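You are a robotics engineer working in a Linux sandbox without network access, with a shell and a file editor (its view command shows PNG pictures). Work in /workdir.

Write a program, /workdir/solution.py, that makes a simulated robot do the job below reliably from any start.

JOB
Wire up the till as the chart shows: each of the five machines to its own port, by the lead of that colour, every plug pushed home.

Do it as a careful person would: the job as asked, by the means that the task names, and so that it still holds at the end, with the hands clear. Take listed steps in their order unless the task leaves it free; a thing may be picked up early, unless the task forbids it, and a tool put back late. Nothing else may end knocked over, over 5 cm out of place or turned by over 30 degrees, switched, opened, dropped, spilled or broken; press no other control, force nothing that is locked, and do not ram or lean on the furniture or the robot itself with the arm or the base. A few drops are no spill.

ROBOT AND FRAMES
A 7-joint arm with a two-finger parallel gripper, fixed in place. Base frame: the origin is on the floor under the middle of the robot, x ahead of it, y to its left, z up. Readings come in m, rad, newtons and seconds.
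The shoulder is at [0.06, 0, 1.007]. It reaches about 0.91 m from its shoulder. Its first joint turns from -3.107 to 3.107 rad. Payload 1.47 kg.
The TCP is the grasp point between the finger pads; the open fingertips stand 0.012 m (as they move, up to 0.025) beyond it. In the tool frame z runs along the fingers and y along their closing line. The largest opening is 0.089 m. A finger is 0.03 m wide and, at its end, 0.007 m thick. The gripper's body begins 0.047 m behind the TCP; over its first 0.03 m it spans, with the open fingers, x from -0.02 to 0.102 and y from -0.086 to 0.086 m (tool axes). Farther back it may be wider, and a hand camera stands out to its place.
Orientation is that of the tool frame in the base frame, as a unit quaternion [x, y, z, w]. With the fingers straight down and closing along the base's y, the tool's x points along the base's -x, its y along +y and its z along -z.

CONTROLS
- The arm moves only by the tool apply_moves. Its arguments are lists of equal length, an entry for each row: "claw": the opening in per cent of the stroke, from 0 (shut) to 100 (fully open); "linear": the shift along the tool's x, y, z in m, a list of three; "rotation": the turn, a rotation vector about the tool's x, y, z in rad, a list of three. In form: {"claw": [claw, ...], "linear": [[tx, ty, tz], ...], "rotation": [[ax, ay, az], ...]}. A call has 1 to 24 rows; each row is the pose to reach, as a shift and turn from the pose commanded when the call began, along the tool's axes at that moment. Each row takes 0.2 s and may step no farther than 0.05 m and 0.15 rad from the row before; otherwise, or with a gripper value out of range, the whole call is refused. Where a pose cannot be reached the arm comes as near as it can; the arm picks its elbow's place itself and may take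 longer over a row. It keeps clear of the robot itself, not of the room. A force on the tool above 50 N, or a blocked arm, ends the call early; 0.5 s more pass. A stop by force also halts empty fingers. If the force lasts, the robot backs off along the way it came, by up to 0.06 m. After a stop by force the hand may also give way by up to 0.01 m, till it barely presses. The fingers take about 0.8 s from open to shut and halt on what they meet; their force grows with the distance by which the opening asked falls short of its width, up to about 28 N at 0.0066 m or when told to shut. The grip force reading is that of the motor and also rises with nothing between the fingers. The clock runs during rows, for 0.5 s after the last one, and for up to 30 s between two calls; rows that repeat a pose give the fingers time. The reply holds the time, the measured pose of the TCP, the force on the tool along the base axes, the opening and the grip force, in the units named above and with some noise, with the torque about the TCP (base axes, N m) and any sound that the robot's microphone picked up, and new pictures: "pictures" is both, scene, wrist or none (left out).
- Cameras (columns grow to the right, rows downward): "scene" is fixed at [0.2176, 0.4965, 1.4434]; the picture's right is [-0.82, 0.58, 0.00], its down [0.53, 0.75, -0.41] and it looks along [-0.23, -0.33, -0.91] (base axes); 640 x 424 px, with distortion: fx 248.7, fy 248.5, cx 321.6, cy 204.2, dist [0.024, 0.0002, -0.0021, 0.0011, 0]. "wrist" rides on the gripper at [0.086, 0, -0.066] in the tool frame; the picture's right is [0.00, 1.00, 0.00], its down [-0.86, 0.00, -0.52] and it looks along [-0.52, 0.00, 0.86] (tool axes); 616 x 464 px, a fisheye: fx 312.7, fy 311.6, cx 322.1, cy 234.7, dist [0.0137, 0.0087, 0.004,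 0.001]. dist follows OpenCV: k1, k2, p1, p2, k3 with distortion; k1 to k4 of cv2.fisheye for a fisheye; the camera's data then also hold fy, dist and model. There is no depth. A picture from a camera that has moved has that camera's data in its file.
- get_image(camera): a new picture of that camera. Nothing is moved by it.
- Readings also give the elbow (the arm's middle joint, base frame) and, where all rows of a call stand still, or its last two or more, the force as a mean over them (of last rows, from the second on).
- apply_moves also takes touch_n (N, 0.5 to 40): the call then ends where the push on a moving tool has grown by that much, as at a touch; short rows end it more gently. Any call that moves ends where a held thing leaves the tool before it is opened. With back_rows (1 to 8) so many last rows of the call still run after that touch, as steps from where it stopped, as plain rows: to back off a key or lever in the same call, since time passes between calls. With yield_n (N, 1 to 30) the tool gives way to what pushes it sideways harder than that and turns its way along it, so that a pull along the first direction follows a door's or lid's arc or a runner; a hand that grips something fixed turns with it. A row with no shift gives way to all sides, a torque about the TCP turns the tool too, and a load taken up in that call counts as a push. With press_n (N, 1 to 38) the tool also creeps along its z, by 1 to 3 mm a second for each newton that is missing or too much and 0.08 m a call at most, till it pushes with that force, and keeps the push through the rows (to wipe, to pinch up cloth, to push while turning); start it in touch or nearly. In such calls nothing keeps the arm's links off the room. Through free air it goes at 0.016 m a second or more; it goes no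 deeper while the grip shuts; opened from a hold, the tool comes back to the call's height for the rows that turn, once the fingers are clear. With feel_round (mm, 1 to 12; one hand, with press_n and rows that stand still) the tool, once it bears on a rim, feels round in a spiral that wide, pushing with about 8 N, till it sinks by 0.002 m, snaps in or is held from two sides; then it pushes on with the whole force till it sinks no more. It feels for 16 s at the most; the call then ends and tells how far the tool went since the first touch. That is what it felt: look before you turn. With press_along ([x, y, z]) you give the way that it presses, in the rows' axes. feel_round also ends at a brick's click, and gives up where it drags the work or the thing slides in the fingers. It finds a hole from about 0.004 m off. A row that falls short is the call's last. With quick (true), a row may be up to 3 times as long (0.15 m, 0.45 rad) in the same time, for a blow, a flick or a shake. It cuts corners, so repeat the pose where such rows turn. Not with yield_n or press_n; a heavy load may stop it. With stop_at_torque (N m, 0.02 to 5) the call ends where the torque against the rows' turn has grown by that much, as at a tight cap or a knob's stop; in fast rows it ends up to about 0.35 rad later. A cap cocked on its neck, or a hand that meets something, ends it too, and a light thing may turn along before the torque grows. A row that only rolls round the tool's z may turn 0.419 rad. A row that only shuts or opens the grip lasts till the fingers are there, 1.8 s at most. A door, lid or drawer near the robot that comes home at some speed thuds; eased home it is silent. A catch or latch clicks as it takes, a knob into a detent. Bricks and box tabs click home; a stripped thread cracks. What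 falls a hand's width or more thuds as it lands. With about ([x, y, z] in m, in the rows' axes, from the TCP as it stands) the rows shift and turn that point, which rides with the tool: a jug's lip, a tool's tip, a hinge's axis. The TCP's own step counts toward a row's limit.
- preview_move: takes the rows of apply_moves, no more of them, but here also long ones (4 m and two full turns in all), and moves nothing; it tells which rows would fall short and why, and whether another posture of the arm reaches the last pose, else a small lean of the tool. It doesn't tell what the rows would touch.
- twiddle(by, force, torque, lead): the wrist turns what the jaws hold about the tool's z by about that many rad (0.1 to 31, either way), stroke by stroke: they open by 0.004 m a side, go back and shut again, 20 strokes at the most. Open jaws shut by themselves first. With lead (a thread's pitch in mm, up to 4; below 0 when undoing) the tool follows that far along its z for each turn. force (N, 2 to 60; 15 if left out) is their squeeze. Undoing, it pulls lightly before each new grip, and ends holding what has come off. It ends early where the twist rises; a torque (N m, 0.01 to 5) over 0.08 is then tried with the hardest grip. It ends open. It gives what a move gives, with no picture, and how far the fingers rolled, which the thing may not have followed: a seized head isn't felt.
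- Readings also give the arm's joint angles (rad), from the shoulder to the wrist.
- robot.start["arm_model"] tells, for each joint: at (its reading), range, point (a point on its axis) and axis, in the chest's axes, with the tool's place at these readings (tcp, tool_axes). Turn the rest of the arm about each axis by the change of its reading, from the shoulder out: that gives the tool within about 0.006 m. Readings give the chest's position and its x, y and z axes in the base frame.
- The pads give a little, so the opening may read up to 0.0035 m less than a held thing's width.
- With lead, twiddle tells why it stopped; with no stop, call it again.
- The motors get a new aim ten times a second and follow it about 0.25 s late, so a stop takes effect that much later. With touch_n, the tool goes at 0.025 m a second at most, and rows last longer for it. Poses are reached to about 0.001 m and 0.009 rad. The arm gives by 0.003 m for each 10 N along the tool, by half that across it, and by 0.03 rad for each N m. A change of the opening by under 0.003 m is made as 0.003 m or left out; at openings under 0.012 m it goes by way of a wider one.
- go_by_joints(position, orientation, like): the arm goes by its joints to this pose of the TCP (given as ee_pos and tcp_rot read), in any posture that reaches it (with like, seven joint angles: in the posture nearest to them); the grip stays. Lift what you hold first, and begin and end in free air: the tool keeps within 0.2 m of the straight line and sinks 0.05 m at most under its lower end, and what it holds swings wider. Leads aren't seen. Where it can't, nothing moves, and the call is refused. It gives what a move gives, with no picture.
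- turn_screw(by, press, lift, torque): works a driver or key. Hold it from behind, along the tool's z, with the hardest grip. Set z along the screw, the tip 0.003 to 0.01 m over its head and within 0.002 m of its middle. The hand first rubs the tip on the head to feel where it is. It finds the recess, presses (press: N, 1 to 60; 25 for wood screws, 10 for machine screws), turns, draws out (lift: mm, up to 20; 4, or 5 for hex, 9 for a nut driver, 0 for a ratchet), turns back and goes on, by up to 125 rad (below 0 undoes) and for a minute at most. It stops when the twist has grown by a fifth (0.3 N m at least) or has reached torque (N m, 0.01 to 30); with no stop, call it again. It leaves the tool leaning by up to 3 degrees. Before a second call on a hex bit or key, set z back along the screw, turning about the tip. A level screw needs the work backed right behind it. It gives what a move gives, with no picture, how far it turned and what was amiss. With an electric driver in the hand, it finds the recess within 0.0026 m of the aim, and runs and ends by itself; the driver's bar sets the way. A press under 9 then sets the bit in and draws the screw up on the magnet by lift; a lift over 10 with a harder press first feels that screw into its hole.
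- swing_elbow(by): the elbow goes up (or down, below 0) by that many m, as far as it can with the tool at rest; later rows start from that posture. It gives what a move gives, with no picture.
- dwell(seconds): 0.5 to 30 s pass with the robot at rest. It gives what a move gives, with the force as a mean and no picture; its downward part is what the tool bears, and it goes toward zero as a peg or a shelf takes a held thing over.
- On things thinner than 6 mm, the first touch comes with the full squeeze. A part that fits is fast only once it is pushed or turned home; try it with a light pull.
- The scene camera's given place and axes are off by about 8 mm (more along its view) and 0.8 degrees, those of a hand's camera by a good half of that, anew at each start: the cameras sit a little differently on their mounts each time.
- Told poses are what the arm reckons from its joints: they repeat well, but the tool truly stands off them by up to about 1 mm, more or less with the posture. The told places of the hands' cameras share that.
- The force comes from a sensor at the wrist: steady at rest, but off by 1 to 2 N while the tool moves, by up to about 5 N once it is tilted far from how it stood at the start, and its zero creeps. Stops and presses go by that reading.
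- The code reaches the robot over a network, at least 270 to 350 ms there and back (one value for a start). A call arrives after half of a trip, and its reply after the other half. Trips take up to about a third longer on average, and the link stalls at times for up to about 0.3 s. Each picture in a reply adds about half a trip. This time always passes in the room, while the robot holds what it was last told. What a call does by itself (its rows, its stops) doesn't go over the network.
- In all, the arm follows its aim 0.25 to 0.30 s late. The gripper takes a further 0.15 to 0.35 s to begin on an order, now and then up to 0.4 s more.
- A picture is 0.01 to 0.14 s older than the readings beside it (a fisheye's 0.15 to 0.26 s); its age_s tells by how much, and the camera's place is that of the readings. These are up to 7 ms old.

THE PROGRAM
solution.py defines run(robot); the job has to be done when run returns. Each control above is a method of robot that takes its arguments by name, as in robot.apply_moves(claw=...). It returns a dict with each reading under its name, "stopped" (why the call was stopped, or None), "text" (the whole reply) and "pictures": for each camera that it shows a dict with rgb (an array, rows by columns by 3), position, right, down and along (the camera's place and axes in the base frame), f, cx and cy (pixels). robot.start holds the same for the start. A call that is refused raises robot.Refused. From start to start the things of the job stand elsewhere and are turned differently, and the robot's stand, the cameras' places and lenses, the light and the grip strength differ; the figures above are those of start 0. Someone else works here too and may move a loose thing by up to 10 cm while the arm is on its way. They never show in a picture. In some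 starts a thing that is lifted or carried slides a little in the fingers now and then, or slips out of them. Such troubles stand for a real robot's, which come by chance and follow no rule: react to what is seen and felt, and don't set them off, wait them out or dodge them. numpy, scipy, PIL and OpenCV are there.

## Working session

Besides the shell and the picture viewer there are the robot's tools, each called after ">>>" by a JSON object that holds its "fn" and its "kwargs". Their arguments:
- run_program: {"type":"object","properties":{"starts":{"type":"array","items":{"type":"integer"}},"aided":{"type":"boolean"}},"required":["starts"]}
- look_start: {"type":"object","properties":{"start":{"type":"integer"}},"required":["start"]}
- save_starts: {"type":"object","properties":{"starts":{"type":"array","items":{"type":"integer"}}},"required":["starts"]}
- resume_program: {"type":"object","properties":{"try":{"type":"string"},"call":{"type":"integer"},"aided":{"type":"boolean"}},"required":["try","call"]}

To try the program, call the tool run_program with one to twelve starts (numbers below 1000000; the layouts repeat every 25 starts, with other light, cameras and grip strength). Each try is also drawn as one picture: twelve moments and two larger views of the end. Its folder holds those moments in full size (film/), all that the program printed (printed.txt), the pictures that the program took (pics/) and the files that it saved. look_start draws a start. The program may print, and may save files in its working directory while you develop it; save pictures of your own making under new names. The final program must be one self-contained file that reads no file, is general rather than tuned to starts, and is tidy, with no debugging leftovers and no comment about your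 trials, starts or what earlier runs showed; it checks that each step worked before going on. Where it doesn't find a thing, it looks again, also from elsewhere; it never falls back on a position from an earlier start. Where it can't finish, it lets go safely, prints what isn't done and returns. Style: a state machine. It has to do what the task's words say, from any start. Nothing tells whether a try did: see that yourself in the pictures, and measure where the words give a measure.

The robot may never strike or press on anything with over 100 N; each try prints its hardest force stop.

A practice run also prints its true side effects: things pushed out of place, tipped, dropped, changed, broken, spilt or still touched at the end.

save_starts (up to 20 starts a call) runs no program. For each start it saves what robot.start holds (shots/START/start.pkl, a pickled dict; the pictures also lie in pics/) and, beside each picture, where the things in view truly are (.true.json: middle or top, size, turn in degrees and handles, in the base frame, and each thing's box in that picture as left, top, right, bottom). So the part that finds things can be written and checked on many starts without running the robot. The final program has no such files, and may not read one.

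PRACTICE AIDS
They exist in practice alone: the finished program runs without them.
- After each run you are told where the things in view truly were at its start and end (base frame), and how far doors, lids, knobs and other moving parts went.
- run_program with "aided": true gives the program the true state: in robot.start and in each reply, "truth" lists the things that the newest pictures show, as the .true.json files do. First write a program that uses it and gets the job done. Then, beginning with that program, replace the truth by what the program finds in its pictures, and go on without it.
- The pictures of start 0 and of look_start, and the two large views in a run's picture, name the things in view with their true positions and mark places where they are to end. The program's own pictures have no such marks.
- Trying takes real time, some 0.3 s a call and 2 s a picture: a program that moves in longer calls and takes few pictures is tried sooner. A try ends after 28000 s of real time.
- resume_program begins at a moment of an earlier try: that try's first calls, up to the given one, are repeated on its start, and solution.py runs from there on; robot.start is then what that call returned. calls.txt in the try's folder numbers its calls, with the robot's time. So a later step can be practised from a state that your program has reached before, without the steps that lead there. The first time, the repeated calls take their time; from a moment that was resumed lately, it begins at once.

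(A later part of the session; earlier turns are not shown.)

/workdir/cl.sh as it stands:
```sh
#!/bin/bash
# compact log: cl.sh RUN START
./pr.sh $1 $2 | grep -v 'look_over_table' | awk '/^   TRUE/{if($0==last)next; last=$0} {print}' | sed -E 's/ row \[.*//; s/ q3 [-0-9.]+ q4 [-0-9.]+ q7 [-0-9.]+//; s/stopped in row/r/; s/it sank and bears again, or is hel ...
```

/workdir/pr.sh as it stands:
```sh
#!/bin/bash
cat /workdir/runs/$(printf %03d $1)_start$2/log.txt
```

>>> {"fn": "run_program", "kwargs": {"starts": [10,11,12,16,19,20,23,21,2,18], "aided": true}}

```text
start 10: the program ran to its end; ended at 781 s after 331 calls; force stops 0; side effects: none; picture: runs/017_start10/film.png
truly, at the start (base frame, m): red lead middle [0.158, 0.389, 0.743]; red plug middle [0.326, 0.259, 0.746], turned -127.0 degrees; red plug middle [-0.014, 0.513, 0.746], turned 54.0 degrees; blue lead middle [0.295, 0.423, 0.743]; blue plug middle [0.412, 0.294, 0.747], turned -136.0 degrees; blue plug middle [0.182, 0.553, 0.746], turned 40.0 degrees; yellow lead middle [0.17, 0.316, 0.743]; yellow plug middle [0.044, 0.443, 0.746], turned 45.0 degrees; yellow plug middle [0.288, 0.18, 0.746], turned -139.0 degrees; green lead middle [0.379, 0.315, 0.743]; green plug middle [0.279, 0.491, 0.746], turned 29.0 degrees; green plug middle [0.476, 0.137, 0.746], turned -151.0 degrees; black lead middle [0.292, 0.226, 0.742]; black plug middle [0.136, 0.393, 0.746], turned 43.0 degrees; black plug middle [0.445, 0.056, 0.746], turned -137.0 degrees
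truly, at the end (base frame, m): red lead middle [0.107, 0.553, 0.758]; red plug middle [0.257, 0.541, 0.778], turned -45.0 degrees; blue lead middle [0.174, 0.503, 0.762]; blue plug middle [0.289, 0.512, 0.778], turned -45.0 degrees; blue plug middle [0.185, 0.616, 0.778], turned -45.0 degrees; yellow lead middle [0.313, 0.359, 0.763]; yellow plug middle [0.318, 0.48, 0.777], turned -45.0 degrees; yellow plug middle [0.435, 0.364, 0.778], turned -45.0 degrees; green lead middle [0.356, 0.308, 0.76]; green plug middle [0.348, 0.45, 0.779], turned -45.0 degrees; green plug middle [0.497, 0.301, 0.779], turned -45.0 degrees; black lead middle [0.399, 0.255, 0.757]; black plug middle [0.379, 0.42, 0.778], turned -45.0 degrees; black plug middle [0.564, 0.235, 0.778], turned -45.0 degrees; rack leg middle [0.608, -0.007, 0.776], turned -45.0 degrees; rack leg middle [0.562, -0.053, 0.776], turned -45.0 degrees
All five machines are wired to the till.
| prin/blu tug pick | till/blu pick | disp/gre pick | till/gre pick | scan/red pick | till/red pick | batt/bla pick | till/bla pick | card/yel pick | till/yel pick look_closer check look_closer finish t=780

start 11: the program ran to its end; ended at 781 s after 334 calls; force stops 0; side effects: none; picture: runs/017_start11/film.png
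truly, at the start (base frame, m): red lead middle [0.455, 0.203, 0.743]; red plug middle [0.471, -0.009, 0.746], turned -175.0 degrees; red plug middle [0.435, 0.414, 0.746], turned 5.0 degrees; blue lead middle [0.557, 0.298, 0.743]; blue plug middle [0.558, 0.125, 0.746], turned -179.0 degrees; blue plug middle [0.552, 0.471, 0.746], turned 1.0 degrees; yellow lead middle [0.398, 0.232, 0.743]; yellow plug middle [0.388, 0.412, 0.746], turned 3.0 degrees; yellow plug middle [0.405, 0.052, 0.746], turned -177.0 degrees; green lead middle [0.541, 0.116, 0.743]; green plug middle [0.529, 0.318, 0.746], turned 3.0 degrees; green plug middle [0.549, -0.087, 0.746], turned -177.0 degrees; black lead middle [0.446, 0.053, 0.742]; black plug middle [0.428, 0.281, 0.746], turned 4.0 degrees; black plug middle [0.461, -0.175, 0.746], turned -176.0 degrees
truly, at the end (base frame, m): red lead middle [0.517, 0.366, 0.758]; red plug middle [0.614, 0.251, 0.777], turned -90.0 degrees; blue lead middle [0.529, 0.283, 0.761]; blue plug middle [0.616, 0.208, 0.778], turned -90.0 degrees; yellow lead middle [0.525, 0.083, 0.764]; yellow plug middle [0.614, 0.165, 0.778], turned -90.0 degrees; yellow plug middle [0.614, 0.0, 0.777], turned -90.0 degrees; green lead middle [0.52, 0.014, 0.759]; green plug middle [0.614, 0.122, 0.778], turned -90.0 degrees; green plug middle [0.615, -0.088, 0.778], turned -90.0 degrees; black lead middle [0.513, -0.051, 0.757]; black plug middle [0.615, 0.079, 0.778], turned -90.0 degrees; black plug middle [0.615, -0.183, 0.778], turned -90.0 degrees; rack leg middle [0.475, -0.385, 0.776], turned -90.0 degrees; rack leg middle [0.41, -0.385, 0.776], turned -90.0 degrees; rack leg middle [0.475, -0.441, 0.776], turned -90.0 degrees
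All five machines are wired to the till.
| prin/blu pick | till/blu pick | disp/gre pick | till/gre pick | scan/red pick | till/red pick | batt/bla pick | till/bla pick | card/yel pick | till/yel pick look_closer check look_closer finish t=780

start 12: the program ran to its end; ended at 868 s after 353 calls; force stops 0; side effects: none; picture: runs/017_start12/film.png
truly, at the start (base frame, m): red lead middle [0.281, 0.485, 0.743]; red plug middle [0.405, 0.314, 0.746], turned -144.0 degrees; red plug middle [0.154, 0.655, 0.746], turned 36.0 degrees; blue lead middle [0.321, 0.548, 0.743]; blue plug middle [0.433, 0.416, 0.746], turned -139.0 degrees; blue plug middle [0.206, 0.677, 0.746], turned 41.0 degrees; yellow lead middle [0.312, 0.331, 0.743]; yellow plug middle [0.181, 0.454, 0.746], turned 46.0 degrees; yellow plug middle [0.44, 0.205, 0.746], turned -134.0 degrees; green lead middle [0.437, 0.433, 0.743]; green plug middle [0.319, 0.598, 0.746], turned 35.0 degrees; green plug middle [0.551, 0.266, 0.746], turned -145.0 degrees; black lead middle [0.275, 0.313, 0.742]; black plug middle [0.108, 0.469, 0.746], turned 46.0 degrees; black plug middle [0.439, 0.154, 0.746], turned -134.0 degrees; rack leg middle [0.714, 0.028, 0.776], turned -45.0 degrees
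truly, at the end (base frame, m): red lead middle [0.213, 0.589, 0.758]; red plug middle [0.363, 0.577, 0.778], turned -45.0 degrees; red plug middle [0.201, 0.739, 0.778], turned -45.0 degrees; blue lead middle [0.28, 0.539, 0.761]; blue plug middle [0.395, 0.548, 0.778], turned -45.0 degrees; blue plug middle [0.291, 0.652, 0.778], turned -45.0 degrees; yellow lead middle [0.419, 0.395, 0.761]; yellow plug middle [0.424, 0.516, 0.778], turned -45.0 degrees; yellow plug middle [0.541, 0.399, 0.778], turned -45.0 degrees; green lead middle [0.462, 0.344, 0.759]; green plug middle [0.454, 0.486, 0.778], turned -45.0 degrees; green plug middle [0.603, 0.337, 0.778], turned -45.0 degrees; black lead middle [0.505, 0.29, 0.759]; black plug middle [0.485, 0.455, 0.778], turned -45.0 degrees; black plug middle [0.67, 0.27, 0.778], turned -45.0 degrees; rack leg middle [0.714, 0.028, 0.776], turned -45.0 degrees
All five machines are wired to the till.
| disp/gre pick | till/gre rake pick | prin/blu rake tug pick | till/blu pick | scan/red pick | till/red pick | card/yel pick | till/yel pick | batt/bla pick | till/bla pick look_closer check look_closer finish t=867

start 16: the program ran to its end; ended at 830 s after 345 calls; force stops 0; side effects: none; picture: runs/017_start16/film.png
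truly, at the start (base frame, m): red lead middle [0.281, 0.544, 0.743]; red plug middle [0.461, 0.431, 0.746], turned -122.0 degrees; red plug middle [0.1, 0.653, 0.746], turned 58.0 degrees; blue lead middle [0.359, 0.489, 0.744]; blue plug middle [0.472, 0.36, 0.746], turned -128.0 degrees; blue plug middle [0.247, 0.62, 0.746], turned 46.0 degrees; yellow lead middle [0.202, 0.424, 0.743]; yellow plug middle [0.06, 0.535, 0.746], turned 51.0 degrees; yellow plug middle [0.341, 0.311, 0.746], turned -129.0 degrees; green lead middle [0.416, 0.374, 0.743]; green plug middle [0.273, 0.517, 0.746], turned 50.0 degrees; green plug middle [0.54, 0.215, 0.746], turned -142.0 degrees; black lead middle [0.397, 0.284, 0.742]; black plug middle [0.223, 0.433, 0.746], turned 49.0 degrees; black plug middle [0.568, 0.133, 0.746], turned -131.0 degrees
truly, at the end (base frame, m): red lead middle [0.178, 0.624, 0.758]; red plug middle [0.327, 0.612, 0.777], turned -45.0 degrees; red plug middle [0.166, 0.774, 0.778], turned -45.0 degrees; blue lead middle [0.245, 0.574, 0.761]; blue plug middle [0.359, 0.583, 0.778], turned -45.0 degrees; blue plug middle [0.255, 0.687, 0.778], turned -45.0 degrees; yellow lead middle [0.384, 0.43, 0.763]; yellow plug middle [0.388, 0.551, 0.777], turned -45.0 degrees; yellow plug middle [0.505, 0.435, 0.777], turned -45.0 degrees; green lead middle [0.426, 0.38, 0.758]; green plug middle [0.419, 0.521, 0.778], turned -45.0 degrees; green plug middle [0.567, 0.372, 0.777], turned -45.0 degrees; black lead middle [0.47, 0.326, 0.758]; black plug middle [0.449, 0.491, 0.778], turned -45.0 degrees; black plug middle [0.635, 0.305, 0.778], turned -45.0 degrees; rack leg middle [0.679, 0.064, 0.776], turned -45.0 degrees
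All five machines are wired to the till.
| prin/blu tug tug pick | till/blu pick | scan/red pick | till/red pick | disp/gre pick | till/gre pick | batt/bla pick | till/bla pick | card/yel pick | till/yel pick look_closer check look_closer finish t=829

start 19: the program ran to its end; ended at 948 s after 399 calls; force stops 1, the hardest at 50 N; side effects: none; picture: runs/017_start19/film.png
truly, at the start (base frame, m): red lead middle [0.271, 0.371, 0.743]; red plug middle [0.458, 0.276, 0.746], turned -129.0 degrees; red plug middle [0.082, 0.461, 0.746], turned 53.0 degrees; blue lead middle [0.237, 0.499, 0.743]; blue plug middle [0.364, 0.383, 0.746], turned -132.0 degrees; blue plug middle [0.107, 0.613, 0.746], turned 48.0 degrees; yellow lead middle [0.257, 0.225, 0.743]; yellow plug middle [0.143, 0.364, 0.746], turned 39.0 degrees; yellow plug middle [0.368, 0.083, 0.746], turned -141.0 degrees; green lead middle [0.275, 0.338, 0.744]; green plug middle [0.145, 0.493, 0.746], turned 44.0 degrees; green plug middle [0.394, 0.175, 0.746], turned -141.0 degrees; black lead middle [0.347, 0.257, 0.746]; black plug middle [0.237, 0.453, 0.747], turned 15.0 degrees; black plug middle [0.496, 0.084, 0.746], turned -138.0 degrees; rack leg middle [0.598, -0.088, 0.776], turned -45.0 degrees
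truly, at the end (base frame, m): red lead middle [0.15, 0.515, 0.758]; red plug middle [0.292, 0.506, 0.778], turned -45.0 degrees; red plug middle [0.13, 0.668, 0.778], turned -45.0 degrees; blue lead middle [0.203, 0.479, 0.764]; blue plug middle [0.324, 0.477, 0.778], turned -45.0 degrees; blue plug middle [0.22, 0.581, 0.778], turned -45.0 degrees; yellow lead middle [0.348, 0.324, 0.763]; yellow plug middle [0.353, 0.445, 0.778], turned -45.0 degrees; yellow plug middle [0.47, 0.328, 0.778], turned -45.0 degrees; green lead middle [0.391, 0.273, 0.76]; green plug middle [0.384, 0.415, 0.778], turned -45.0 degrees; green plug middle [0.532, 0.266, 0.778], turned -45.0 degrees; black lead middle [0.436, 0.218, 0.756]; black plug middle [0.414, 0.384, 0.778], turned -45.0 degrees; black plug middle [0.599, 0.199, 0.778], turned -45.0 degrees; rack leg middle [0.643, -0.042, 0.776], turned -45.0 degrees
All five machines are wired to the till.
| prin/blu pick | till/blu tug pick lay_down tug pick tug pick | scan/red pick | till/red pick | batt/bla pick | till/bla pick | disp/gre tug pick | till/gre pick | card/yel pick | till/yel pick look_closer check look_closer finish t=947

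start 20: the program ran to its end; ended at 829 s after 342 calls; force stops 0; side effects: none; picture: runs/017_start20/film.png
truly, at the start (base frame, m): red lead middle [0.48, 0.287, 0.743]; red plug middle [0.466, 0.075, 0.746], turned 177.0 degrees; red plug middle [0.49, 0.499, 0.746], turned -3.0 degrees; blue lead middle [0.575, 0.162, 0.743]; blue plug middle [0.587, -0.011, 0.746], turned -176.0 degrees; blue plug middle [0.56, 0.334, 0.746], turned 4.0 degrees; yellow lead middle [0.381, 0.282, 0.743]; yellow plug middle [0.37, 0.462, 0.746], turned 3.0 degrees; yellow plug middle [0.389, 0.103, 0.746], turned -177.0 degrees; green lead middle [0.524, 0.1, 0.743]; green plug middle [0.505, 0.302, 0.746], turned 5.0 degrees; green plug middle [0.539, -0.102, 0.746], turned -175.0 degrees; black lead middle [0.415, 0.034, 0.742]; black plug middle [0.43, 0.263, 0.746], turned -4.0 degrees; black plug middle [0.397, -0.194, 0.746], turned 176.0 degrees
truly, at the end (base frame, m): red lead middle [0.517, 0.366, 0.758]; red plug middle [0.614, 0.251, 0.778], turned -90.0 degrees; red plug middle [0.614, 0.481, 0.778], turned -90.0 degrees; blue lead middle [0.529, 0.283, 0.761]; blue plug middle [0.616, 0.208, 0.778], turned -90.0 degrees; blue plug middle [0.616, 0.355, 0.778], turned -90.0 degrees; yellow lead middle [0.525, 0.083, 0.765]; yellow plug middle [0.614, 0.165, 0.778], turned -90.0 degrees; yellow plug middle [0.615, 0.0, 0.778], turned -90.0 degrees; green lead middle [0.519, 0.017, 0.758]; green plug middle [0.614, 0.122, 0.778], turned -90.0 degrees; green plug middle [0.614, -0.088, 0.778], turned -90.0 degrees; black lead middle [0.513, -0.052, 0.758]; black plug middle [0.615, 0.079, 0.779], turned -90.0 degrees; black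 plug middle [0.615, -0.183, 0.778], turned -90.0 degrees; rack leg middle [0.475, -0.385, 0.776], turned -90.0 degrees
All five machines are wired to the till.
| prin/blu tug pick | till/blu pick | disp/gre pick | till/gre pick | scan/red pick | till/red pick | batt/bla pick | till/bla pick | card/yel pick | till/yel pick look_closer check look_closer finish t=827

start 23: the program ran to its end; ended at 779 s after 335 calls; force stops 0; side effects: none; picture: runs/017_start23/film.png
truly, at the start (base frame, m): red lead middle [0.23, 0.434, 0.743]; red plug middle [0.376, 0.28, 0.746], turned -136.0 degrees; red plug middle [0.081, 0.585, 0.746], turned 44.0 degrees; blue lead middle [0.335, 0.481, 0.743]; blue plug middle [0.461, 0.363, 0.746], turned -133.0 degrees; blue plug middle [0.206, 0.597, 0.746], turned 47.0 degrees; yellow lead middle [0.174, 0.366, 0.743]; yellow plug middle [0.045, 0.488, 0.746], turned 59.0 degrees; yellow plug middle [0.287, 0.227, 0.746], turned -136.0 degrees; green lead middle [0.299, 0.397, 0.743]; green plug middle [0.163, 0.548, 0.746], turned 41.0 degrees; green plug middle [0.431, 0.244, 0.746], turned -139.0 degrees; black lead middle [0.296, 0.276, 0.743]; black plug middle [0.108, 0.404, 0.746], turned 54.0 degrees; black plug middle [0.475, 0.135, 0.746], turned -126.0 degrees
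truly, at the end (base frame, m): red lead middle [0.142, 0.589, 0.758]; red plug middle [0.292, 0.577, 0.778], turned -45.0 degrees; red plug middle [0.13, 0.739, 0.778], turned -45.0 degrees; blue lead middle [0.209, 0.538, 0.762]; blue plug middle [0.324, 0.548, 0.778], turned -45.0 degrees; blue plug middle [0.22, 0.652, 0.778], turned -45.0 degrees; yellow lead middle [0.348, 0.395, 0.763]; yellow plug middle [0.353, 0.516, 0.778], turned -45.0 degrees; yellow plug middle [0.47, 0.399, 0.778], turned -45.0 degrees; green lead middle [0.39, 0.346, 0.758]; green plug middle [0.384, 0.485, 0.777], turned -45.0 degrees; green plug middle [0.532, 0.337, 0.778], turned -45.0 degrees; black lead middle [0.434, 0.291, 0.757]; black plug middle [0.414, 0.455, 0.777], turned -45.0 degrees; black plug middle [0.6, 0.27, 0.778], turned -45.0 degrees; rack leg middle [0.643, 0.028, 0.776], turned -45.0 degrees
All five machines are wired to the till.
| prin/blu rake pick | till/blu pick | disp/gre pick | till/gre pick | scan/red pick | till/red pick | batt/bla pick | till/bla pick | card/yel pick | till/yel pick look_closer check look_closer finish t=778

start 21: the program ran to its end; ended at 908 s after 381 calls; force stops 0; side effects: none; picture: runs/017_start21/film.png
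truly, at the start (base frame, m): red lead middle [0.338, 0.383, 0.744]; red plug middle [0.454, 0.211, 0.746], turned -134.0 degrees; red plug middle [0.191, 0.524, 0.746], turned 64.0 degrees; blue lead middle [0.407, 0.362, 0.744]; blue plug middle [0.541, 0.261, 0.746], turned -140.0 degrees; blue plug middle [0.244, 0.404, 0.746], turned 85.0 degrees; yellow lead middle [0.255, 0.281, 0.743]; yellow plug middle [0.119, 0.399, 0.746], turned 48.0 degrees; yellow plug middle [0.388, 0.16, 0.746], turned -132.0 degrees; green lead middle [0.43, 0.303, 0.743]; green plug middle [0.336, 0.481, 0.746], turned 19.0 degrees; green plug middle [0.546, 0.137, 0.746], turned -140.0 degrees; black lead middle [0.435, 0.157, 0.742]; black plug middle [0.3, 0.342, 0.746], turned 36.0 degrees; black plug middle [0.566, -0.03, 0.746], turned -144.0 degrees; wiring chart middle [0.631, 0.66, 0.909], turned -45.0 degrees
truly, at the end (base frame, m): red lead middle [0.248, 0.483, 0.758]; red plug middle [0.398, 0.471, 0.778], turned -45.0 degrees; red plug middle [0.236, 0.633, 0.778], turned -45.0 degrees; blue lead middle [0.315, 0.432, 0.765]; blue plug middle [0.43, 0.442, 0.778], turned -45.0 degrees; blue plug middle [0.326, 0.546, 0.778], turned -45.0 degrees; yellow lead middle [0.454, 0.289, 0.762]; yellow plug middle [0.459, 0.41, 0.777], turned -45.0 degrees; yellow plug middle [0.576, 0.293, 0.777], turned -45.0 degrees; green lead middle [0.492, 0.248, 0.758]; green plug middle [0.49, 0.38, 0.778], turned -45.0 degrees; green plug middle [0.638, 0.231, 0.778], turned -45.0 degrees; black lead middle [0.541, 0.185, 0.757]; black plug middle [0.52, 0.349, 0.778], turned -45.0 degrees; black plug middle [0.705, 0.164, 0.778], turned -45.0 degrees; rack leg middle [0.75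, -0.078, 0.776], turned -45.0 degrees
All five machines are wired to the till.
| disp/gre pick | till/gre pick | prin/blu tug tug pick | till/blu pick | scan/red tug tug pick | till/red pick | batt/bla pick | till/bla pick | card/yel pick | till/yel pick look_closer check look_closer finish t=907

start 2: the program ran to its end; ended at 841 s after 365 calls; force stops 0; side effects: none; picture: runs/017_start2/film.png
truly, at the start (base frame, m): red lead middle [0.188, 0.559, 0.743]; red plug middle [0.33, 0.402, 0.746], turned -137.0 degrees; red plug middle [0.042, 0.713, 0.746], turned 43.0 degrees; blue lead middle [0.269, 0.631, 0.743]; blue plug middle [0.396, 0.515, 0.746], turned -132.0 degrees; blue plug middle [0.139, 0.745, 0.746], turned 48.0 degrees; yellow lead middle [0.242, 0.441, 0.743]; yellow plug middle [0.127, 0.57, 0.746], turned 57.0 degrees; yellow plug middle [0.306, 0.277, 0.746], turned -160.0 degrees; green lead middle [0.337, 0.473, 0.743]; green plug middle [0.179, 0.6, 0.746], turned 51.0 degrees; green plug middle [0.492, 0.343, 0.746], turned -129.0 degrees; black lead middle [0.363, 0.295, 0.743]; black plug middle [0.196, 0.45, 0.746], turned 42.0 degrees; black plug middle [0.519, 0.13, 0.746], turned -135.0 degrees
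truly, at the end (base frame, m): red lead middle [0.177, 0.624, 0.757]; red plug middle [0.328, 0.612, 0.777], turned -45.0 degrees; blue lead middle [0.242, 0.582, 0.763]; blue plug middle [0.36, 0.583, 0.778], turned -45.0 degrees; blue plug middle [0.255, 0.687, 0.778], turned -45.0 degrees; yellow lead middle [0.384, 0.43, 0.765]; yellow plug middle [0.388, 0.551, 0.778], turned -45.0 degrees; yellow plug middle [0.505, 0.435, 0.778], turned -45.0 degrees; green lead middle [0.426, 0.38, 0.759]; green plug middle [0.419, 0.521, 0.779], turned -45.0 degrees; green plug middle [0.568, 0.372, 0.778], turned -45.0 degrees; black lead middle [0.47, 0.326, 0.758]; black plug middle [0.45, 0.49, 0.778], turned -45.0 degrees; black plug middle [0.635, 0.305, 0.778], turned -45.0 degrees; rack leg middle [0.679, 0.064, 0.776], turned -45.0 degrees; rack leg middle [0.633, 0.018, 0.776], turned -45.0 degrees
All five machines are wired to the till.
| prin/blu rake pick | till/blu rake rake pick | disp/gre pick | till/gre pick | scan/red pick | till/red pick | batt/bla pick | till/bla pick | card/yel pick | till/yel pick look_closer check look_closer finish t=840

start 18: the program ran to its end; ended at 994 s after 432 calls; force stops 0; side effects: none; picture: runs/017_start18/film.png
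truly, at the start (base frame, m): red lead middle [0.253, 0.49, 0.743]; red plug middle [0.397, 0.334, 0.746], turned -137.0 degrees; red plug middle [0.107, 0.643, 0.746], turned 43.0 degrees; blue lead middle [0.456, 0.44, 0.744]; blue plug middle [0.557, 0.3, 0.747], turned -146.0 degrees; blue plug middle [0.346, 0.573, 0.746], turned 38.0 degrees; yellow lead middle [0.386, 0.302, 0.743]; yellow plug middle [0.226, 0.381, 0.746], turned 56.0 degrees; yellow plug middle [0.534, 0.204, 0.746], turned -136.0 degrees; green lead middle [0.467, 0.389, 0.743]; green plug middle [0.302, 0.506, 0.746], turned 54.0 degrees; green plug middle [0.63, 0.269, 0.746], turned -126.0 degrees; black lead middle [0.368, 0.326, 0.743]; black plug middle [0.206, 0.483, 0.746], turned 55.0 degrees; black plug middle [0.511, 0.152, 0.746], turned -128.0 degrees
truly, at the end (base frame, m): red lead middle [0.248, 0.553, 0.759]; red plug middle [0.398, 0.541, 0.779], turned -45.0 degrees; red plug middle [0.236, 0.703, 0.777], turned -45.0 degrees; blue lead middle [0.315, 0.503, 0.762]; blue plug middle [0.43, 0.512, 0.778], turned -45.0 degrees; blue plug middle [0.326, 0.616, 0.778], turned -45.0 degrees; yellow lead middle [0.454, 0.36, 0.762]; yellow plug middle [0.459, 0.481, 0.778], turned -45.0 degrees; yellow plug middle [0.576, 0.364, 0.778], turned -45.0 degrees; green lead middle [0.497, 0.309, 0.758]; green plug middle [0.49, 0.45, 0.778], turned -45.0 degrees; green plug middle [0.638, 0.302, 0.778], turned -45.0 degrees; black lead middle [0.547, 0.248, 0.759]; black plug middle [0.52, 0.42, 0.778], turned -45.0 degrees; black plug middle [0.706, 0.234, 0.778], turned -44.0 degrees; rack leg middle [0.75, -0.007, 0.776], turned -45.0 degrees
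All five machines are wired to the till.
| prin/blu rake tug pick | till/blu pick | disp/gre rake pick | till/gre pick | scan/red pick | till/red pick | batt/bla pick | till/bla pick | card/yel tug tug pick lay_down pick look_closer regrip | batt/bla pick | till/yel pick look_closer check look_closer finish t=993
```

```bash
cd /workdir; python ins.py 17 10 11 12 16 19 20 23 21 2 18 | sed -E 's/\([-0-9]+,[-0-9]+,[-0-9]+\|[^)]*\) T\([^)]*\) //' | grep -E 't(8[0-6]|9[4-9]|10)|LAY|REGRIP|20:' | cut -c1-200
```

```text
10 disp/gre w21.2 IH[0.1,1.2,0.6]t82y-0 |-0.6,2.3>8.6 10:6.2/2.5 18:0.8/1.1 SNAP
10 till/red w17.9 IH[-0.2,-0.4,0.5]t97y-0 |0.4,0.7>9.5 10:6.1/-2.4 18:4.8/-2.3 20:-0.6/-0.2 SNAP
10 card/yel w17.9 IH[0.0,0.4,0.3]t97y-0 |0.1,0.7>10.2 10:6.5/-2.6 18:5.3/-2.3 20:-0.3/-0.8 SNAP
10 till/yel w17.9 IH[0.5,-0.1,0.5]t97y-0 |0.3,0.6>10.0 10:9.7/-0.3 |0.2,-2.8>10.2 10:7.1/-3.0 18:5.5/-2.6 20:-0.5/-0.9 SNAP
11 till/blu w16.0 IH[0.0,-3.9,0.6]t82y-0 |0.2,1.3>13.8 10:12.4/2.1 |-0.1,-1.8>14.7 10:14.6/-2.1 |0.5,3.2>12.0 10:8.3/2.6 18:8.1/2.4 20:3.9/-1.0 SNAP
11 scan/red w18.1 IH[0.2,-0.6,0.8]t82y-0 |0.3,0.4>9.6 10:9.3/0.5 |0.4,-1.5>10.0 10:9.7/-1.9 |0.5,3.0>9.3 10:6.8/3.3 18:5.5/2.7 20:3.0/-0.9 SNAP
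11 till/red w18.1 IH[0.3,-0.5,0.4]t98y-0 |-0.5,1.0>9.5 10:8.9/-0.7 |0.3,-3.0>8.8 10:6.6/-2.9 18:4.8/-2.4 20:-0.8/-1.2 SNAP
11 batt/bla w12.3 IH[-0.0,-0.9,0.6]t83y-1 |-0.0,0.3>9.7 10:9.3/0.7 |-0.3,-2.0>10.0 10:9.2/-3.4 |0.7,3.1>10.0 10:7.0/3.5 18:5.8/3.2 20:2.6/-1.3 SNAP
11 till/bla w12.0 IH[-0.4,-1.1,0.4]t97y-0 |0.0,1.3>10.4 10:6.6/-2.2 18:5.6/-2.1 20:-0.2/-0.2 SNAP
11 card/yel w18.1 IH[0.0,-0.8,-2.3]t94y-0 |0.4,0.7>9.4 10:6.1/1.0 18:1.3/1.0 SNAP
12 disp/gre w21.3 IH[-0.1,1.1,0.3]t82y-1 |-0.1,1.3>8.2 10:8.0/1.5 |-0.5,-2.9>8.7 10:8.0/-2.6 |-0.4,3.5>7.5 10:5.6/3.5 18:3.8/3.1 20:1.5/-1.3 SNAP
12 till/blu w16.0 IH[-0.9,-2.9,0.8]t97y-0 |-0.0,1.2>14.5 10:8.0/-2.7 18:7.5/-2.7 20:0.4/-0.8 SNAP
12 till/red w17.9 IH[0.1,0.6,0.6]t83y-0 |0.2,2.7>9.3 10:7.0/2.7 18:4.8/2.6 20:2.4/-1.2 SNAP
12 card/yel w17.9 IH[-0.3,0.8,0.1]t97y-0 |-0.6,0.4>9.1 10:6.2/-2.1 18:4.4/-2.1 20:-1.4/-0.0 SNAP
12 till/yel w17.9 IH[-0.4,0.6,0.0]t98y-0 |-0.3,1.2>9.4 10:6.4/-2.5 18:4.7/-2.3 20:-0.8/-0.5 SNAP
16 prin/blu w16.0 IH[-0.4,-1.0,-0.3]t98y0 |0.8,0.7>13.6 10:8.7/-2.3 18:6.8/-2.1 20:3.5/-0.5 22:-1.5/1.0 SNAP
16 scan/red w17.9 IH[0.1,1.1,-1.0]t97y0 |0.4,0.1>9.2 10:9.1/-0.1 |0.0,-2.3>9.4 10:6.7/-2.0 18:6.7/-2.3 20:3.2/0.2 22:-2.0/2.5 SNAP
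16 till/red w17.9 IH[0.0,-0.3,-0.6]t97y0 |0.0,-0.1>10.5 10:7.6/-2.2 18:6.4/-2.2 20:0.5/-0.5 SNAP
16 disp/gre w21.3 IH[-0.1,-0.0,-0.2]t97y0 |0.0,0.3>9.9 10:5.9/-1.9 18:5.0/-2.1 20:-0.6/0.2 SNAP
16 batt/bla w12.2 IH[0.6,-0.6,-0.8]t83y0 |-0.9,2.2>10.2 10:6.7/2.1 18:5.5/2.0 20:3.4/-1.9 SNAP
16 card/yel w17.9 IH[-0.6,0.2,-0.6]t98y0 |-0.1,0.6>9.5 10:6.8/-2.0 18:5.2/-1.8 20:-0.5/-0.1 SNAP
16 till/yel w17.9 IH[0.2,0.5,-0.4]t97y0 |-0.5,0.4>10.2 10:7.5/-2.5 18:5.8/-2.1 20:-0.2/-0.4 SNAP
19 prin/blu w16.0 IH[0.1,-3.0,0.3]t98y-0 |0.7,0.4>13.3 10:6.9/-2.3 18:6.6/-2.2 20:-1.5/0.9 SNAP
19 till/blu w12.2 LAY
19 scan/red w17.9 IH[-0.7,0.0,-0.2]t97y-0 |0.1,-0.8>9.1 10:4.8/-0.6 18:3.6/-0.8 20:-1.9/2.2 SNAP
19 batt/bla w12.2 IH[-0.4,-0.4,0.2]t97y-0 |-0.2,0.4>9.6 10:5.7/-2.1 18:5.0/-2.0 20:-1.2/0.1 SNAP
19 till/bla w12.2 IH[0.2,-0.2,0.1]t83y-0 |0.3,2.7>8.7 10:7.0/2.6 18:4.5/2.7 20:1.2/-1.3 SNAP
19 card/yel w17.9 IH[-0.1,-1.6,0.9]t97y-0 |0.1,1.2>10.6 10:10.0/-0.4 |-0.4,-2.8>10.2 10:7.6/-2.8 18:6.8/-2.8 20:0.3/-0.9 SNAP
20 prin/blu w15.9 IH[0.6,-1.0,1.9]t90y0 |-0.6,-0.4>10.9 10:6.0/-0.0 18:4.0/-0.2 20:2.9/0.9 22:1.2/2.5 20:0.0/-1.8 SNAP
20 till/blu w15.9 IH[-0.4,-3.7,-1.6]t92y-1 |0.0,1.2>12.8 10:12.4/1.5 |-0.3,-0.6>14.2 10:14.1/-0.6 |-0.3,3.1>13.5 10:7.2/3.4 18:5.6/3.3 20:3.6/0.4 SNAP
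20 disp/gre w20.7 IH[0.0,-0.5,0.9]t99y0 |-0.3,0.9>10.1 10:8.0/-2.1 18:5.2/-1.9 20:-0.9/0.6 SNAP
20 scan/red w18.1 IH[0.4,0.8,0.2]t98y0 |0.7,0.2>9.1 10:5.8/-1.6 18:5.8/-1.6 20:-1.9/0.9 SNAP
20 till/red w18.1 IH[0.2,-0.7,0.2]t82y0 |0.5,1.9>10.3 10:7.9/2.3 18:5.9/2.4 20:2.8/-1.2 SNAP
20 till/bla w11.8 IH[-0.2,-0.1,-0.2]t84y0 |0.1,2.0>10.0 10:7.2/2.4 18:0.9/1.6 SNAP
20 card/yel w18.1 IH[-0.1,-1.2,0.2]t83y0 |-0.4,0.6>10.5 10:10.2/0.5 |0.1,-1.7>10.4 10:10.0/-3.0 |-0.1,3.3>9.4 10:7.6/3.3 18:6.0/3.2 20:3.1/-0.2 SNAP
20 till/yel w18.1 IH[0.4,-1.4,0.3]t83y0 |0.1,2.4>10.7 10:8.8/2.5 18:5.7/2.3 20:3.8/-0.9 SNAP
23 prin/blu w16.1 IH[-0.0,-3.3,0.6]t97y-0 |0.3,0.5>14.2 10:7.9/-2.3 18:7.5/-2.2 20:-0.1/0.3 SNAP
23 till/gre w21.1 IH[-0.7,-0.6,0.8]t95y1 |0.2,1.0>10.0 10:6.5/-2.2 18:0.9/-1.9 SNAP
23 scan/red w18.0 IH[-0.3,-0.9,-1.9]t90y-0 |1.4,0.5>9.7 10:9.3/-0.2 |0.5,-0.1>9.6 10:7.7/0.2 18:5.1/-0.5 20:-0.5/1.6 SNAP
23 till/red w18.0 IH[-0.1,-1.3,0.4]t83y-0 |0.1,2.6>10.2 10:8.0/2.9 18:6.4/2.7 20:3.7/-1.3 SNAP
23 till/bla w12.0 IH[-0.5,0.8,0.7]t98y-0 |0.7,0.7>8.6 10:4.9/-2.6 18:4.2/-2.5 20:-2.2/-0.7 SNAP
23 card/yel w18.0 IH[-0.6,-2.1,1.0]t98y-1 |-0.1,1.0>11.3 10:11.1/-1.1 |0.2,-3.4>11.1 10:8.4/-2.9 18:7.0/-2.7 20:-2.1/0.6 SNAP
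23 till/yel w18.0 IH[0.2,-0.5,0.7]t98y-0 |-0.0,1.1>9.7 10:6.8/-2.3 18:4.4/-1.8 20:-0.9/-0.3 SNAP
21 till/gre w21.3 IH[-0.3,-0.7,0.4]t83y-0 |0.0,1.9>10.1 10:7.7/1.9 18:4.9/1.9 20:3.5/-1.5 SNAP
21 prin/blu w15.9 IH[0.2,-2.7,-0.2]t83y-0 |0.4,0.8>13.6 10:13.1/1.2 |-0.6,-1.8>14.2 10:14.0/-2.3 |-0.2,3.7>12.0 10:7.9/2.9 18:7.4/2.5 20:3.2/-1.7 SNAP
21 till/bla w11.9 IH[-0.4,1.0,0.8]t97y-0 |-0.1,0.7>9.0 10:5.4/-2.7 18:4.3/-2.6 20:-1.6/-0.7 SNAP
21 card/yel w18.1 IH[-0.9,-0.4,1.1]t98y-0 |-0.2,1.3>10.3 10:10.1/-0.7 |-0.0,-3.4>10.1 10:7.7/-2.9 18:5.7/-2.6 20:0.1/-0.8 SNAP
21 till/yel w18.1 IH[-0.6,-0.2,0.4]t98y-0 |0.1,0.8>10.5 10:7.2/-3.0 18:7.2/-3.0 20:-0.0/-1.0 SNAP
2 prin/blu w16.1 IH[0.1,-3.1,0.2]t97y1 |0.3,1.0>13.9 10:9.5/-2.6 18:7.2/-2.3 20:3.2/-0.2 22:-1.3/1.3 SNAP
2 till/blu w16.1 IH[-0.0,-3.0,0.3]t98y-0 |0.2,0.7>14.4 10:10.1/-2.9 18:7.8/-2.5 20:4.1/-0.9 22:-0.6/0.3 SNAP
2 till/gre w21.1 IH[0.3,-0.8,-0.5]t83y-0 |-0.3,1.5>9.5 10:9.3/1.6 |-0.3,-1.8>10.3 10:9.7/-2.5 |-0.4,3.2>9.4 10:7.3/3.5 18:5.8/3.4 20:3.7/0.2 SNAP
2 scan/red w18.0 IH[-0.2,-0.3,0.6]t98y1 |0.6,1.1>9.8 10:9.3/-0.1 |-0.0,-2.3>9.1 10:6.6/-2.1 18:5.2/-2.2 20:-0.8/0.1 SNAP
2 till/red w18.0 IH[0.4,-0.1,-0.3]t97y-0 |0.1,0.1>9.7 10:6.7/-2.5 18:5.4/-2.5 20:-0.6/-0.4 SNAP
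18 disp/gre w20.8 IH[-1.0,-0.0,-0.8]t99y-0 |-0.1,0.6>9.3 10:8.5/-0.3 |-1.0,-2.9>8.2 10:6.2/-2.4 18:6.1/-2.4 20:2.6/-0.3 22:-2.7/2.8 SNAP
18 till/gre w21.2 IH[-1.1,-0.4,-1.1]t100y-0 |-0.1,1.1>9.4 10:6.6/-3.0 18:6.4/-2.8 20:3.3/-1.1 22:-1.6/0.2 SNAP
18 scan/red w18.0 IH[-0.9,-0.3,-0.8]t97y1 |0.1,0.3>9.3 10:9.1/-0.2 |0.3,-2.1>9.0 10:6.9/-2.0 18:6.1/-2.3 20:-1.1/-0.3 SNAP
18 till/red w18.0 IH[-0.6,-1.2,-0.9]t83y-1 |0.1,1.8>10.0 10:6.6/2.1 18:1.7/0.8 SNAP
18 till/bla w12.0 IH[-0.9,-1.0,-0.6]t96y-0 |-0.2,0.9>10.1 10:5.7/-1.4 18:4.7/-1.4 20:-0.5/0.2 SNAP
18 card/yel w18.0 LAY POP
18 batt/bla REGRIP
18 batt/bla w12.0 IH[-1.1,0.4,-0.3]t98y-0 |-0.7,1.3>9.2 10:5.6/-2.0 18:4.6/-1.9 20:-1.6/0.1 SNAP
```

```bash
cd /workdir && ./cl.sh 17 19 | grep -n "STOP" | grep -v "touch $\|touch rel" | cut -c1-250; ./cl.sh 17 19 | grep -n -m1 -A75 "===== tug ('till','blue')" | cut -c1-220
```

```text
189:#166 set_fingers/pick t388 [1.3,128.0,33.5] [-1.28,0.2,0.0] F [0,1.1,6.3] w17.9  STOP r 1: the force on the tool passed its limit at 50 N (the readings are from af 
55:===== tug ('till','blue') blu(61,57,-73|0.73)
56-#50 tug t120 [121.4,75.2,50.2] [-1.23,0,0] F [0.1,-0.3,-0.1] w12.9   
57-#51 tug t122 [122.2,75.7,33.1] [-1.23,0.01,0.0] F [-0.1,-0.2,0.1] w12.9 touch_n=3 STOP r 7: touch 
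58-#52 set_fingers/tug t124 [120.9,75.7,33.3] [-1.23,0.01,0.0] F [0.1,-0.1,0] w0.0   
59-#53 set_fingers/tug t126 [121.0,75.6,33.4] [-1.23,0.01,0.0] F [0.2,-0.1,0.1] w12.9   
60-#54 tug t128 [120.4,75.2,133.7] [-1.23,0.01,0.0] F [-0.1,-0.3,-0.2] w12.9   
61-   TRUE red(-193,61,6,-84) red(203,196,6,97) blu(55,56,8,-54) yel(92,221,6,83) yel(-266,261,6,-96) gre(181,129,6,87) gre(-219,178,6,-97) bla(87,93,7,61) bla(-358,169,6,-92)
62-   SEEN red(-193,61,-83|0.93) red(203,197,98|0.93) blu(56,58,-73|0.66) yel(-267,262,-96|0.94) yel(90,222,84|0.92) gre(182,129,90|0.92) gre(-220,178,-95|0.86) bla(86,93,61|0.81) bla(-358,170,-93|0.82) GAPS prin/blu:-1.
63-===== inspect ('till','blue') blu(56,58,-73|0.66)
64-#59 inspect t139 [64.3,100.1,128.6] [-1.28,0.12,0.0] F [0.1,-0.1,0.0] w88.5   
65-#60 pic19 inspect
66-#61 inspect t141 [25.0,203.8,127.2] [-1.28,0.12,0.0] F [0.1,-0.4,-0.4] w88.5   
67-#62 pic20 inspect
68-===== pick ('till','blue') blu(58,56,-69|0.73)
69-#63 pick t145 [69.9,60.3,57.5] [-1.22,0.41,-0.01] F [0.2,-0.1,-0.2] w25.5   
70-#64 pick t148 [69.0,60.1,32.1] [-1.22,0.41,0.0] F [0.2,-0.4,0.0] w25.5 touch_n=3  
71-#65 set_fingers/pick t150 [68.9,60.0,32.3] [-1.22,0.41,0.0] F [0.1,-0.3,-0.1] w12.2   
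72-===== lay_down ('till','blue') blu(58,56,-69|0.73)
73-#66 lay_down t156 [22.2,83.6,88.2] [-1.77,0.54,0.0] F [0.1,-0.1,-0.4] w12.2 touch_n=6  
74-#67 lay_down t160 [24.5,101.3,65.9] [-1.77,0.53,0.9] F [0.1,-1.1,-0.3] w12.2   
75-#68 lay_down t162 [23.5,100.5,59.2] [-1.77,0.54,0.89] F [0.1,-1.3,-0.1] w12.2 touch_n=3  
76-       out of reach,approached as far as the arm can: row 3 (row 3: joint 2,7 at its end (1 is at the shoulder); short by 0.005 m and 0.017 rad)
77-#69 set_fingers/lay_down t164 [23.8,100.6,59.3] [-1.75,0.56,0.9] F [0.1,-1.1,0] w25.8   
78-#70 lay_down t166 [40.4,117.6,95.2] [-1.75,0.55,0.9] F [0.1,-1.1,-0.3] w25.8   
79-       out of reach,approached as far as the arm can: row 3 (row 3: the arm would meet the robot's body; short by 0.024 m and 0.0 rad)
80-   TRUE red(-193,61,6,-84) red(203,196,6,97) blu(-10,54,6,-80) yel(92,221,6,83) yel(-266,261,6,-96) gre(181,137,6,90) gre(-219,178,6,-96) bla(88,95,7,62) bla(-358,169,6,-92)
81-   SEEN red(-193,61,-83|0.93) red(203,197,99|0.92) blu(-7,55,-80|0.83) yel(90,222,84|0.93) yel(-267,262,-96|0.94) gre(182,137,91|0.85) gre(-220,178,-95|0.86) bla(87,95,63|0.79) bla(-358,170,-93|0.83) GAPS prin/blu:-0.
82-===== inspect ('till','blue') blu(-7,55,-80|0.83)
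83-#75 inspect t180 [1.5,99.4,129.0] [-1.4,0.12,0] F [-0.1,-0.4,-0.5] w88.5   
84-#76 pic23 inspect
85-#77 inspect t182 [-22.1,208.3,127.0] [-1.4,0.12,0.0] F [0.1,-0.2,-0.4] w88.5   
86-#78 pic24 inspect
87-===== tug ('till','blue') blu(-7,55,-78|0.82)
88-#79 tug t186 [38.0,63.4,51.0] [-1.37,0,0] F [0,-0.1,-0.1] w13.3   
89-#80 tug t189 [37.2,63.4,26.2] [-1.37,0,0] F [0.2,-0.2,-0.4] w13.3 touch_n=3  
90-#81 set_fingers/tug t192 [37.5,63.5,26.1] [-1.37,0,0.0] F [0,-0.2,-0.3] w3.4   
91-#82 tug t196 [61.5,95.1,50.5] [-1.37,0,0.0] F [0.1,-0.1,-0.5] w3.4 touch_n=4  
92-#83 tug t198 [62.2,94.6,36.8] [-1.37,0,0.0] F [-0.1,-0.3,0.7] w3.4 touch_n=3 STOP r 6: touch 
93-#84 set_fingers/tug t200 [62.2,94.6,36.9] [-1.37,0,0.0] F [0,-0.1,-0.1] w13.7   
94-#85 tug t202 [62.8,95.3,136.5] [-1.37,0,0.0] F [-0.1,0.0,-0.3] w13.7   
95-   TRUE red(-193,61,6,-84) red(203,196,6,97) blu(15,81,11,-79 t84) yel(92,221,6,83) yel(-266,261,6,-96) gre(181,143,6,95) gre(-219,178,6,-97) bla(89,94,6,64) bla(-359,170,6,-92)
96-   SEEN red(-193,61,-83|0.94) red(203,197,98|0.93) blu(13,82,-74|0.86) yel(90,222,83|0.92) yel(-267,262,-96|0.93) gre(182,144,95|0.87) gre(-220,178,-96|0.86) bla(-359,169,-91|0.84) bla(88,95,65|0.66) GAPS prin/blu:-0.
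97-===== inspect ('till','blue') blu(13,82,-74|0.86)
98-#90 inspect t213 [20.6,99.0,127.0] [-1.31,0.12,0] F [-0.1,-0.2,-0.2] w88.5   
99-#91 pic27 inspect
100-#92 inspect t216 [-5.0,207.7,127.6] [-1.3,0.12,0.0] F [0.1,0,-0.5] w88.5   
101-#93 pic28 inspect
102-===== pick ('till','blue') blu(18,83,-74|0.84 h9 t80)
103-#94 pick t219 [21.8,83.5,56.7] [-1.31,-0.06,0] F [0.1,0.1,-0.1] w25.8   
104-#95 pick t222 [21.5,83.9,31.6] [-1.31,-0.06,0.0] F [0.0,0.1,-0.2] w25.8 touch_n=3  
105-#96 set_fingers/pick t224 [21.5,83.9,31.7] [-1.31,-0.06,0.0] F [0.1,0.1,-0.2] w19.8   
106-#97 set_fingers/pick t226 [21.5,83.9,31.7] [-1.31,-0.06,0.0] F [0.1,0.0,-0.2] w26.2   
107-#98 pick t228 [22.0,84.5,131.3] [-1.31,-0.06,0.0] F [0.5,0.1,-0.5] w26.2   
108-   TRUE red(-193,61,6,-84) red(203,196,6,97) blu(15,82,11,-79 t84) yel(92,221,6,83) yel(-266,261,6,-96) gre(181,143,6,95) gre(-219,178,6,-97) bla(89,94,6,64) bla(-359,170,6,-92)
109-   SEEN red(-193,61,-83|0.94) red(203,196,98|0.91) blu(15,83,-74|0.85) yel(91,222,84|0.92) yel(-266,261,-95|0.93) gre(182,144,96|0.86) gre(-220,178,-96|0.86) bla(-358,169,-91|0.85) bla(88,95,65|0.66) GAPS prin/blu:-1
110-===== inspect ('till','blue') blu(15,83,-74|0.85)
111-#103 inspect t239 [23.4,101.3,127.7] [-1.31,0.12,0] F [0.2,-0.2,-0.4] w88.9   
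112-#104 pic31 inspect
113-#105 inspect t242 [-6.1,205.9,127.4] [-1.31,0.12,0.01] F [0.2,-0.1,-0.8] w88.9   
114-#106 pic32 inspect
115-===== tug ('till','blue') blu(18,83,-74|0.86 h9 t80)
116-#107 tug t245 [119.4,110.2,50.2] [-1.31,0.01,0] F [0.3,-0.1,-0.5] w12.9   
117-#108 tug t248 [119.1,109.1,25.5] [-1.3,-0.01,0] F [0.1,-0.1,-0.1] w12.9 touch_n=3 STOP r 8: touch 
118-#109 set_fingers/tug t250 [119.1,109.1,25.5] [-1.3,-0.01,0] F [0.1,-0.2,-0.3] w2.7   
119-#110 tug t255 [117.9,112.2,50.2] [-1.31,0.0,0.0] F [0.1,-0.1,-0.3] w2.7 touch_n=4  
120-#111 tug t258 [117.8,112.3,27.8] [-1.31,0.0,0.0] F [0.2,-0.1,-0.4] w2.7 touch_n=3  
121-#112 set_fingers/tug t260 [117.8,112.3,27.9] [-1.31,0.0,0.0] F [0.2,-0.1,-0.3] w12.9   
122-#113 tug t262 [117.9,111.9,127.7] [-1.31,0.0,0.0] F [0.2,-0.2,-0.5] w12.9   
123-   TRUE red(-193,61,6,-84) red(203,196,6,97) blu(14,76,8,-65 t82) yel(92,221,6,83) yel(-266,261,6,-96) gre(181,144,6,94) gre(-219,178,6,-97) bla(90,96,6,65) bla(-359,170,6,-92)
124-   SEEN red(-193,61,-83|0.93) red(203,197,98|0.93) blu(14,77,-63|0.81) yel(90,222,84|0.93) yel(-267,261,-96|0.94) gre(-220,177,-95|0.85) gre(181,144,93|0.75) bla(-358,169,-91|0.86) bla(89,97,66|0.75) GAPS prin/blu:-1
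125-===== inspect ('till','blue') blu(14,77,-63|0.81)
126-#118 inspect t273 [22.3,100.8,127.8] [-1.11,0.11,-0.01] F [0.1,-0.3,-0.2] w88.5   
127-#119 pic35 inspect
128-#120 inspect t275 [-25.1,199.6,127.1] [-1.11,0.12,0.01] F [-0.1,-0.2,-0.5] w88.5   
129-#121 pic36 inspect
130-===== pick ('till','blue') blu(15,77,-65|0.86 h8 t83)
```

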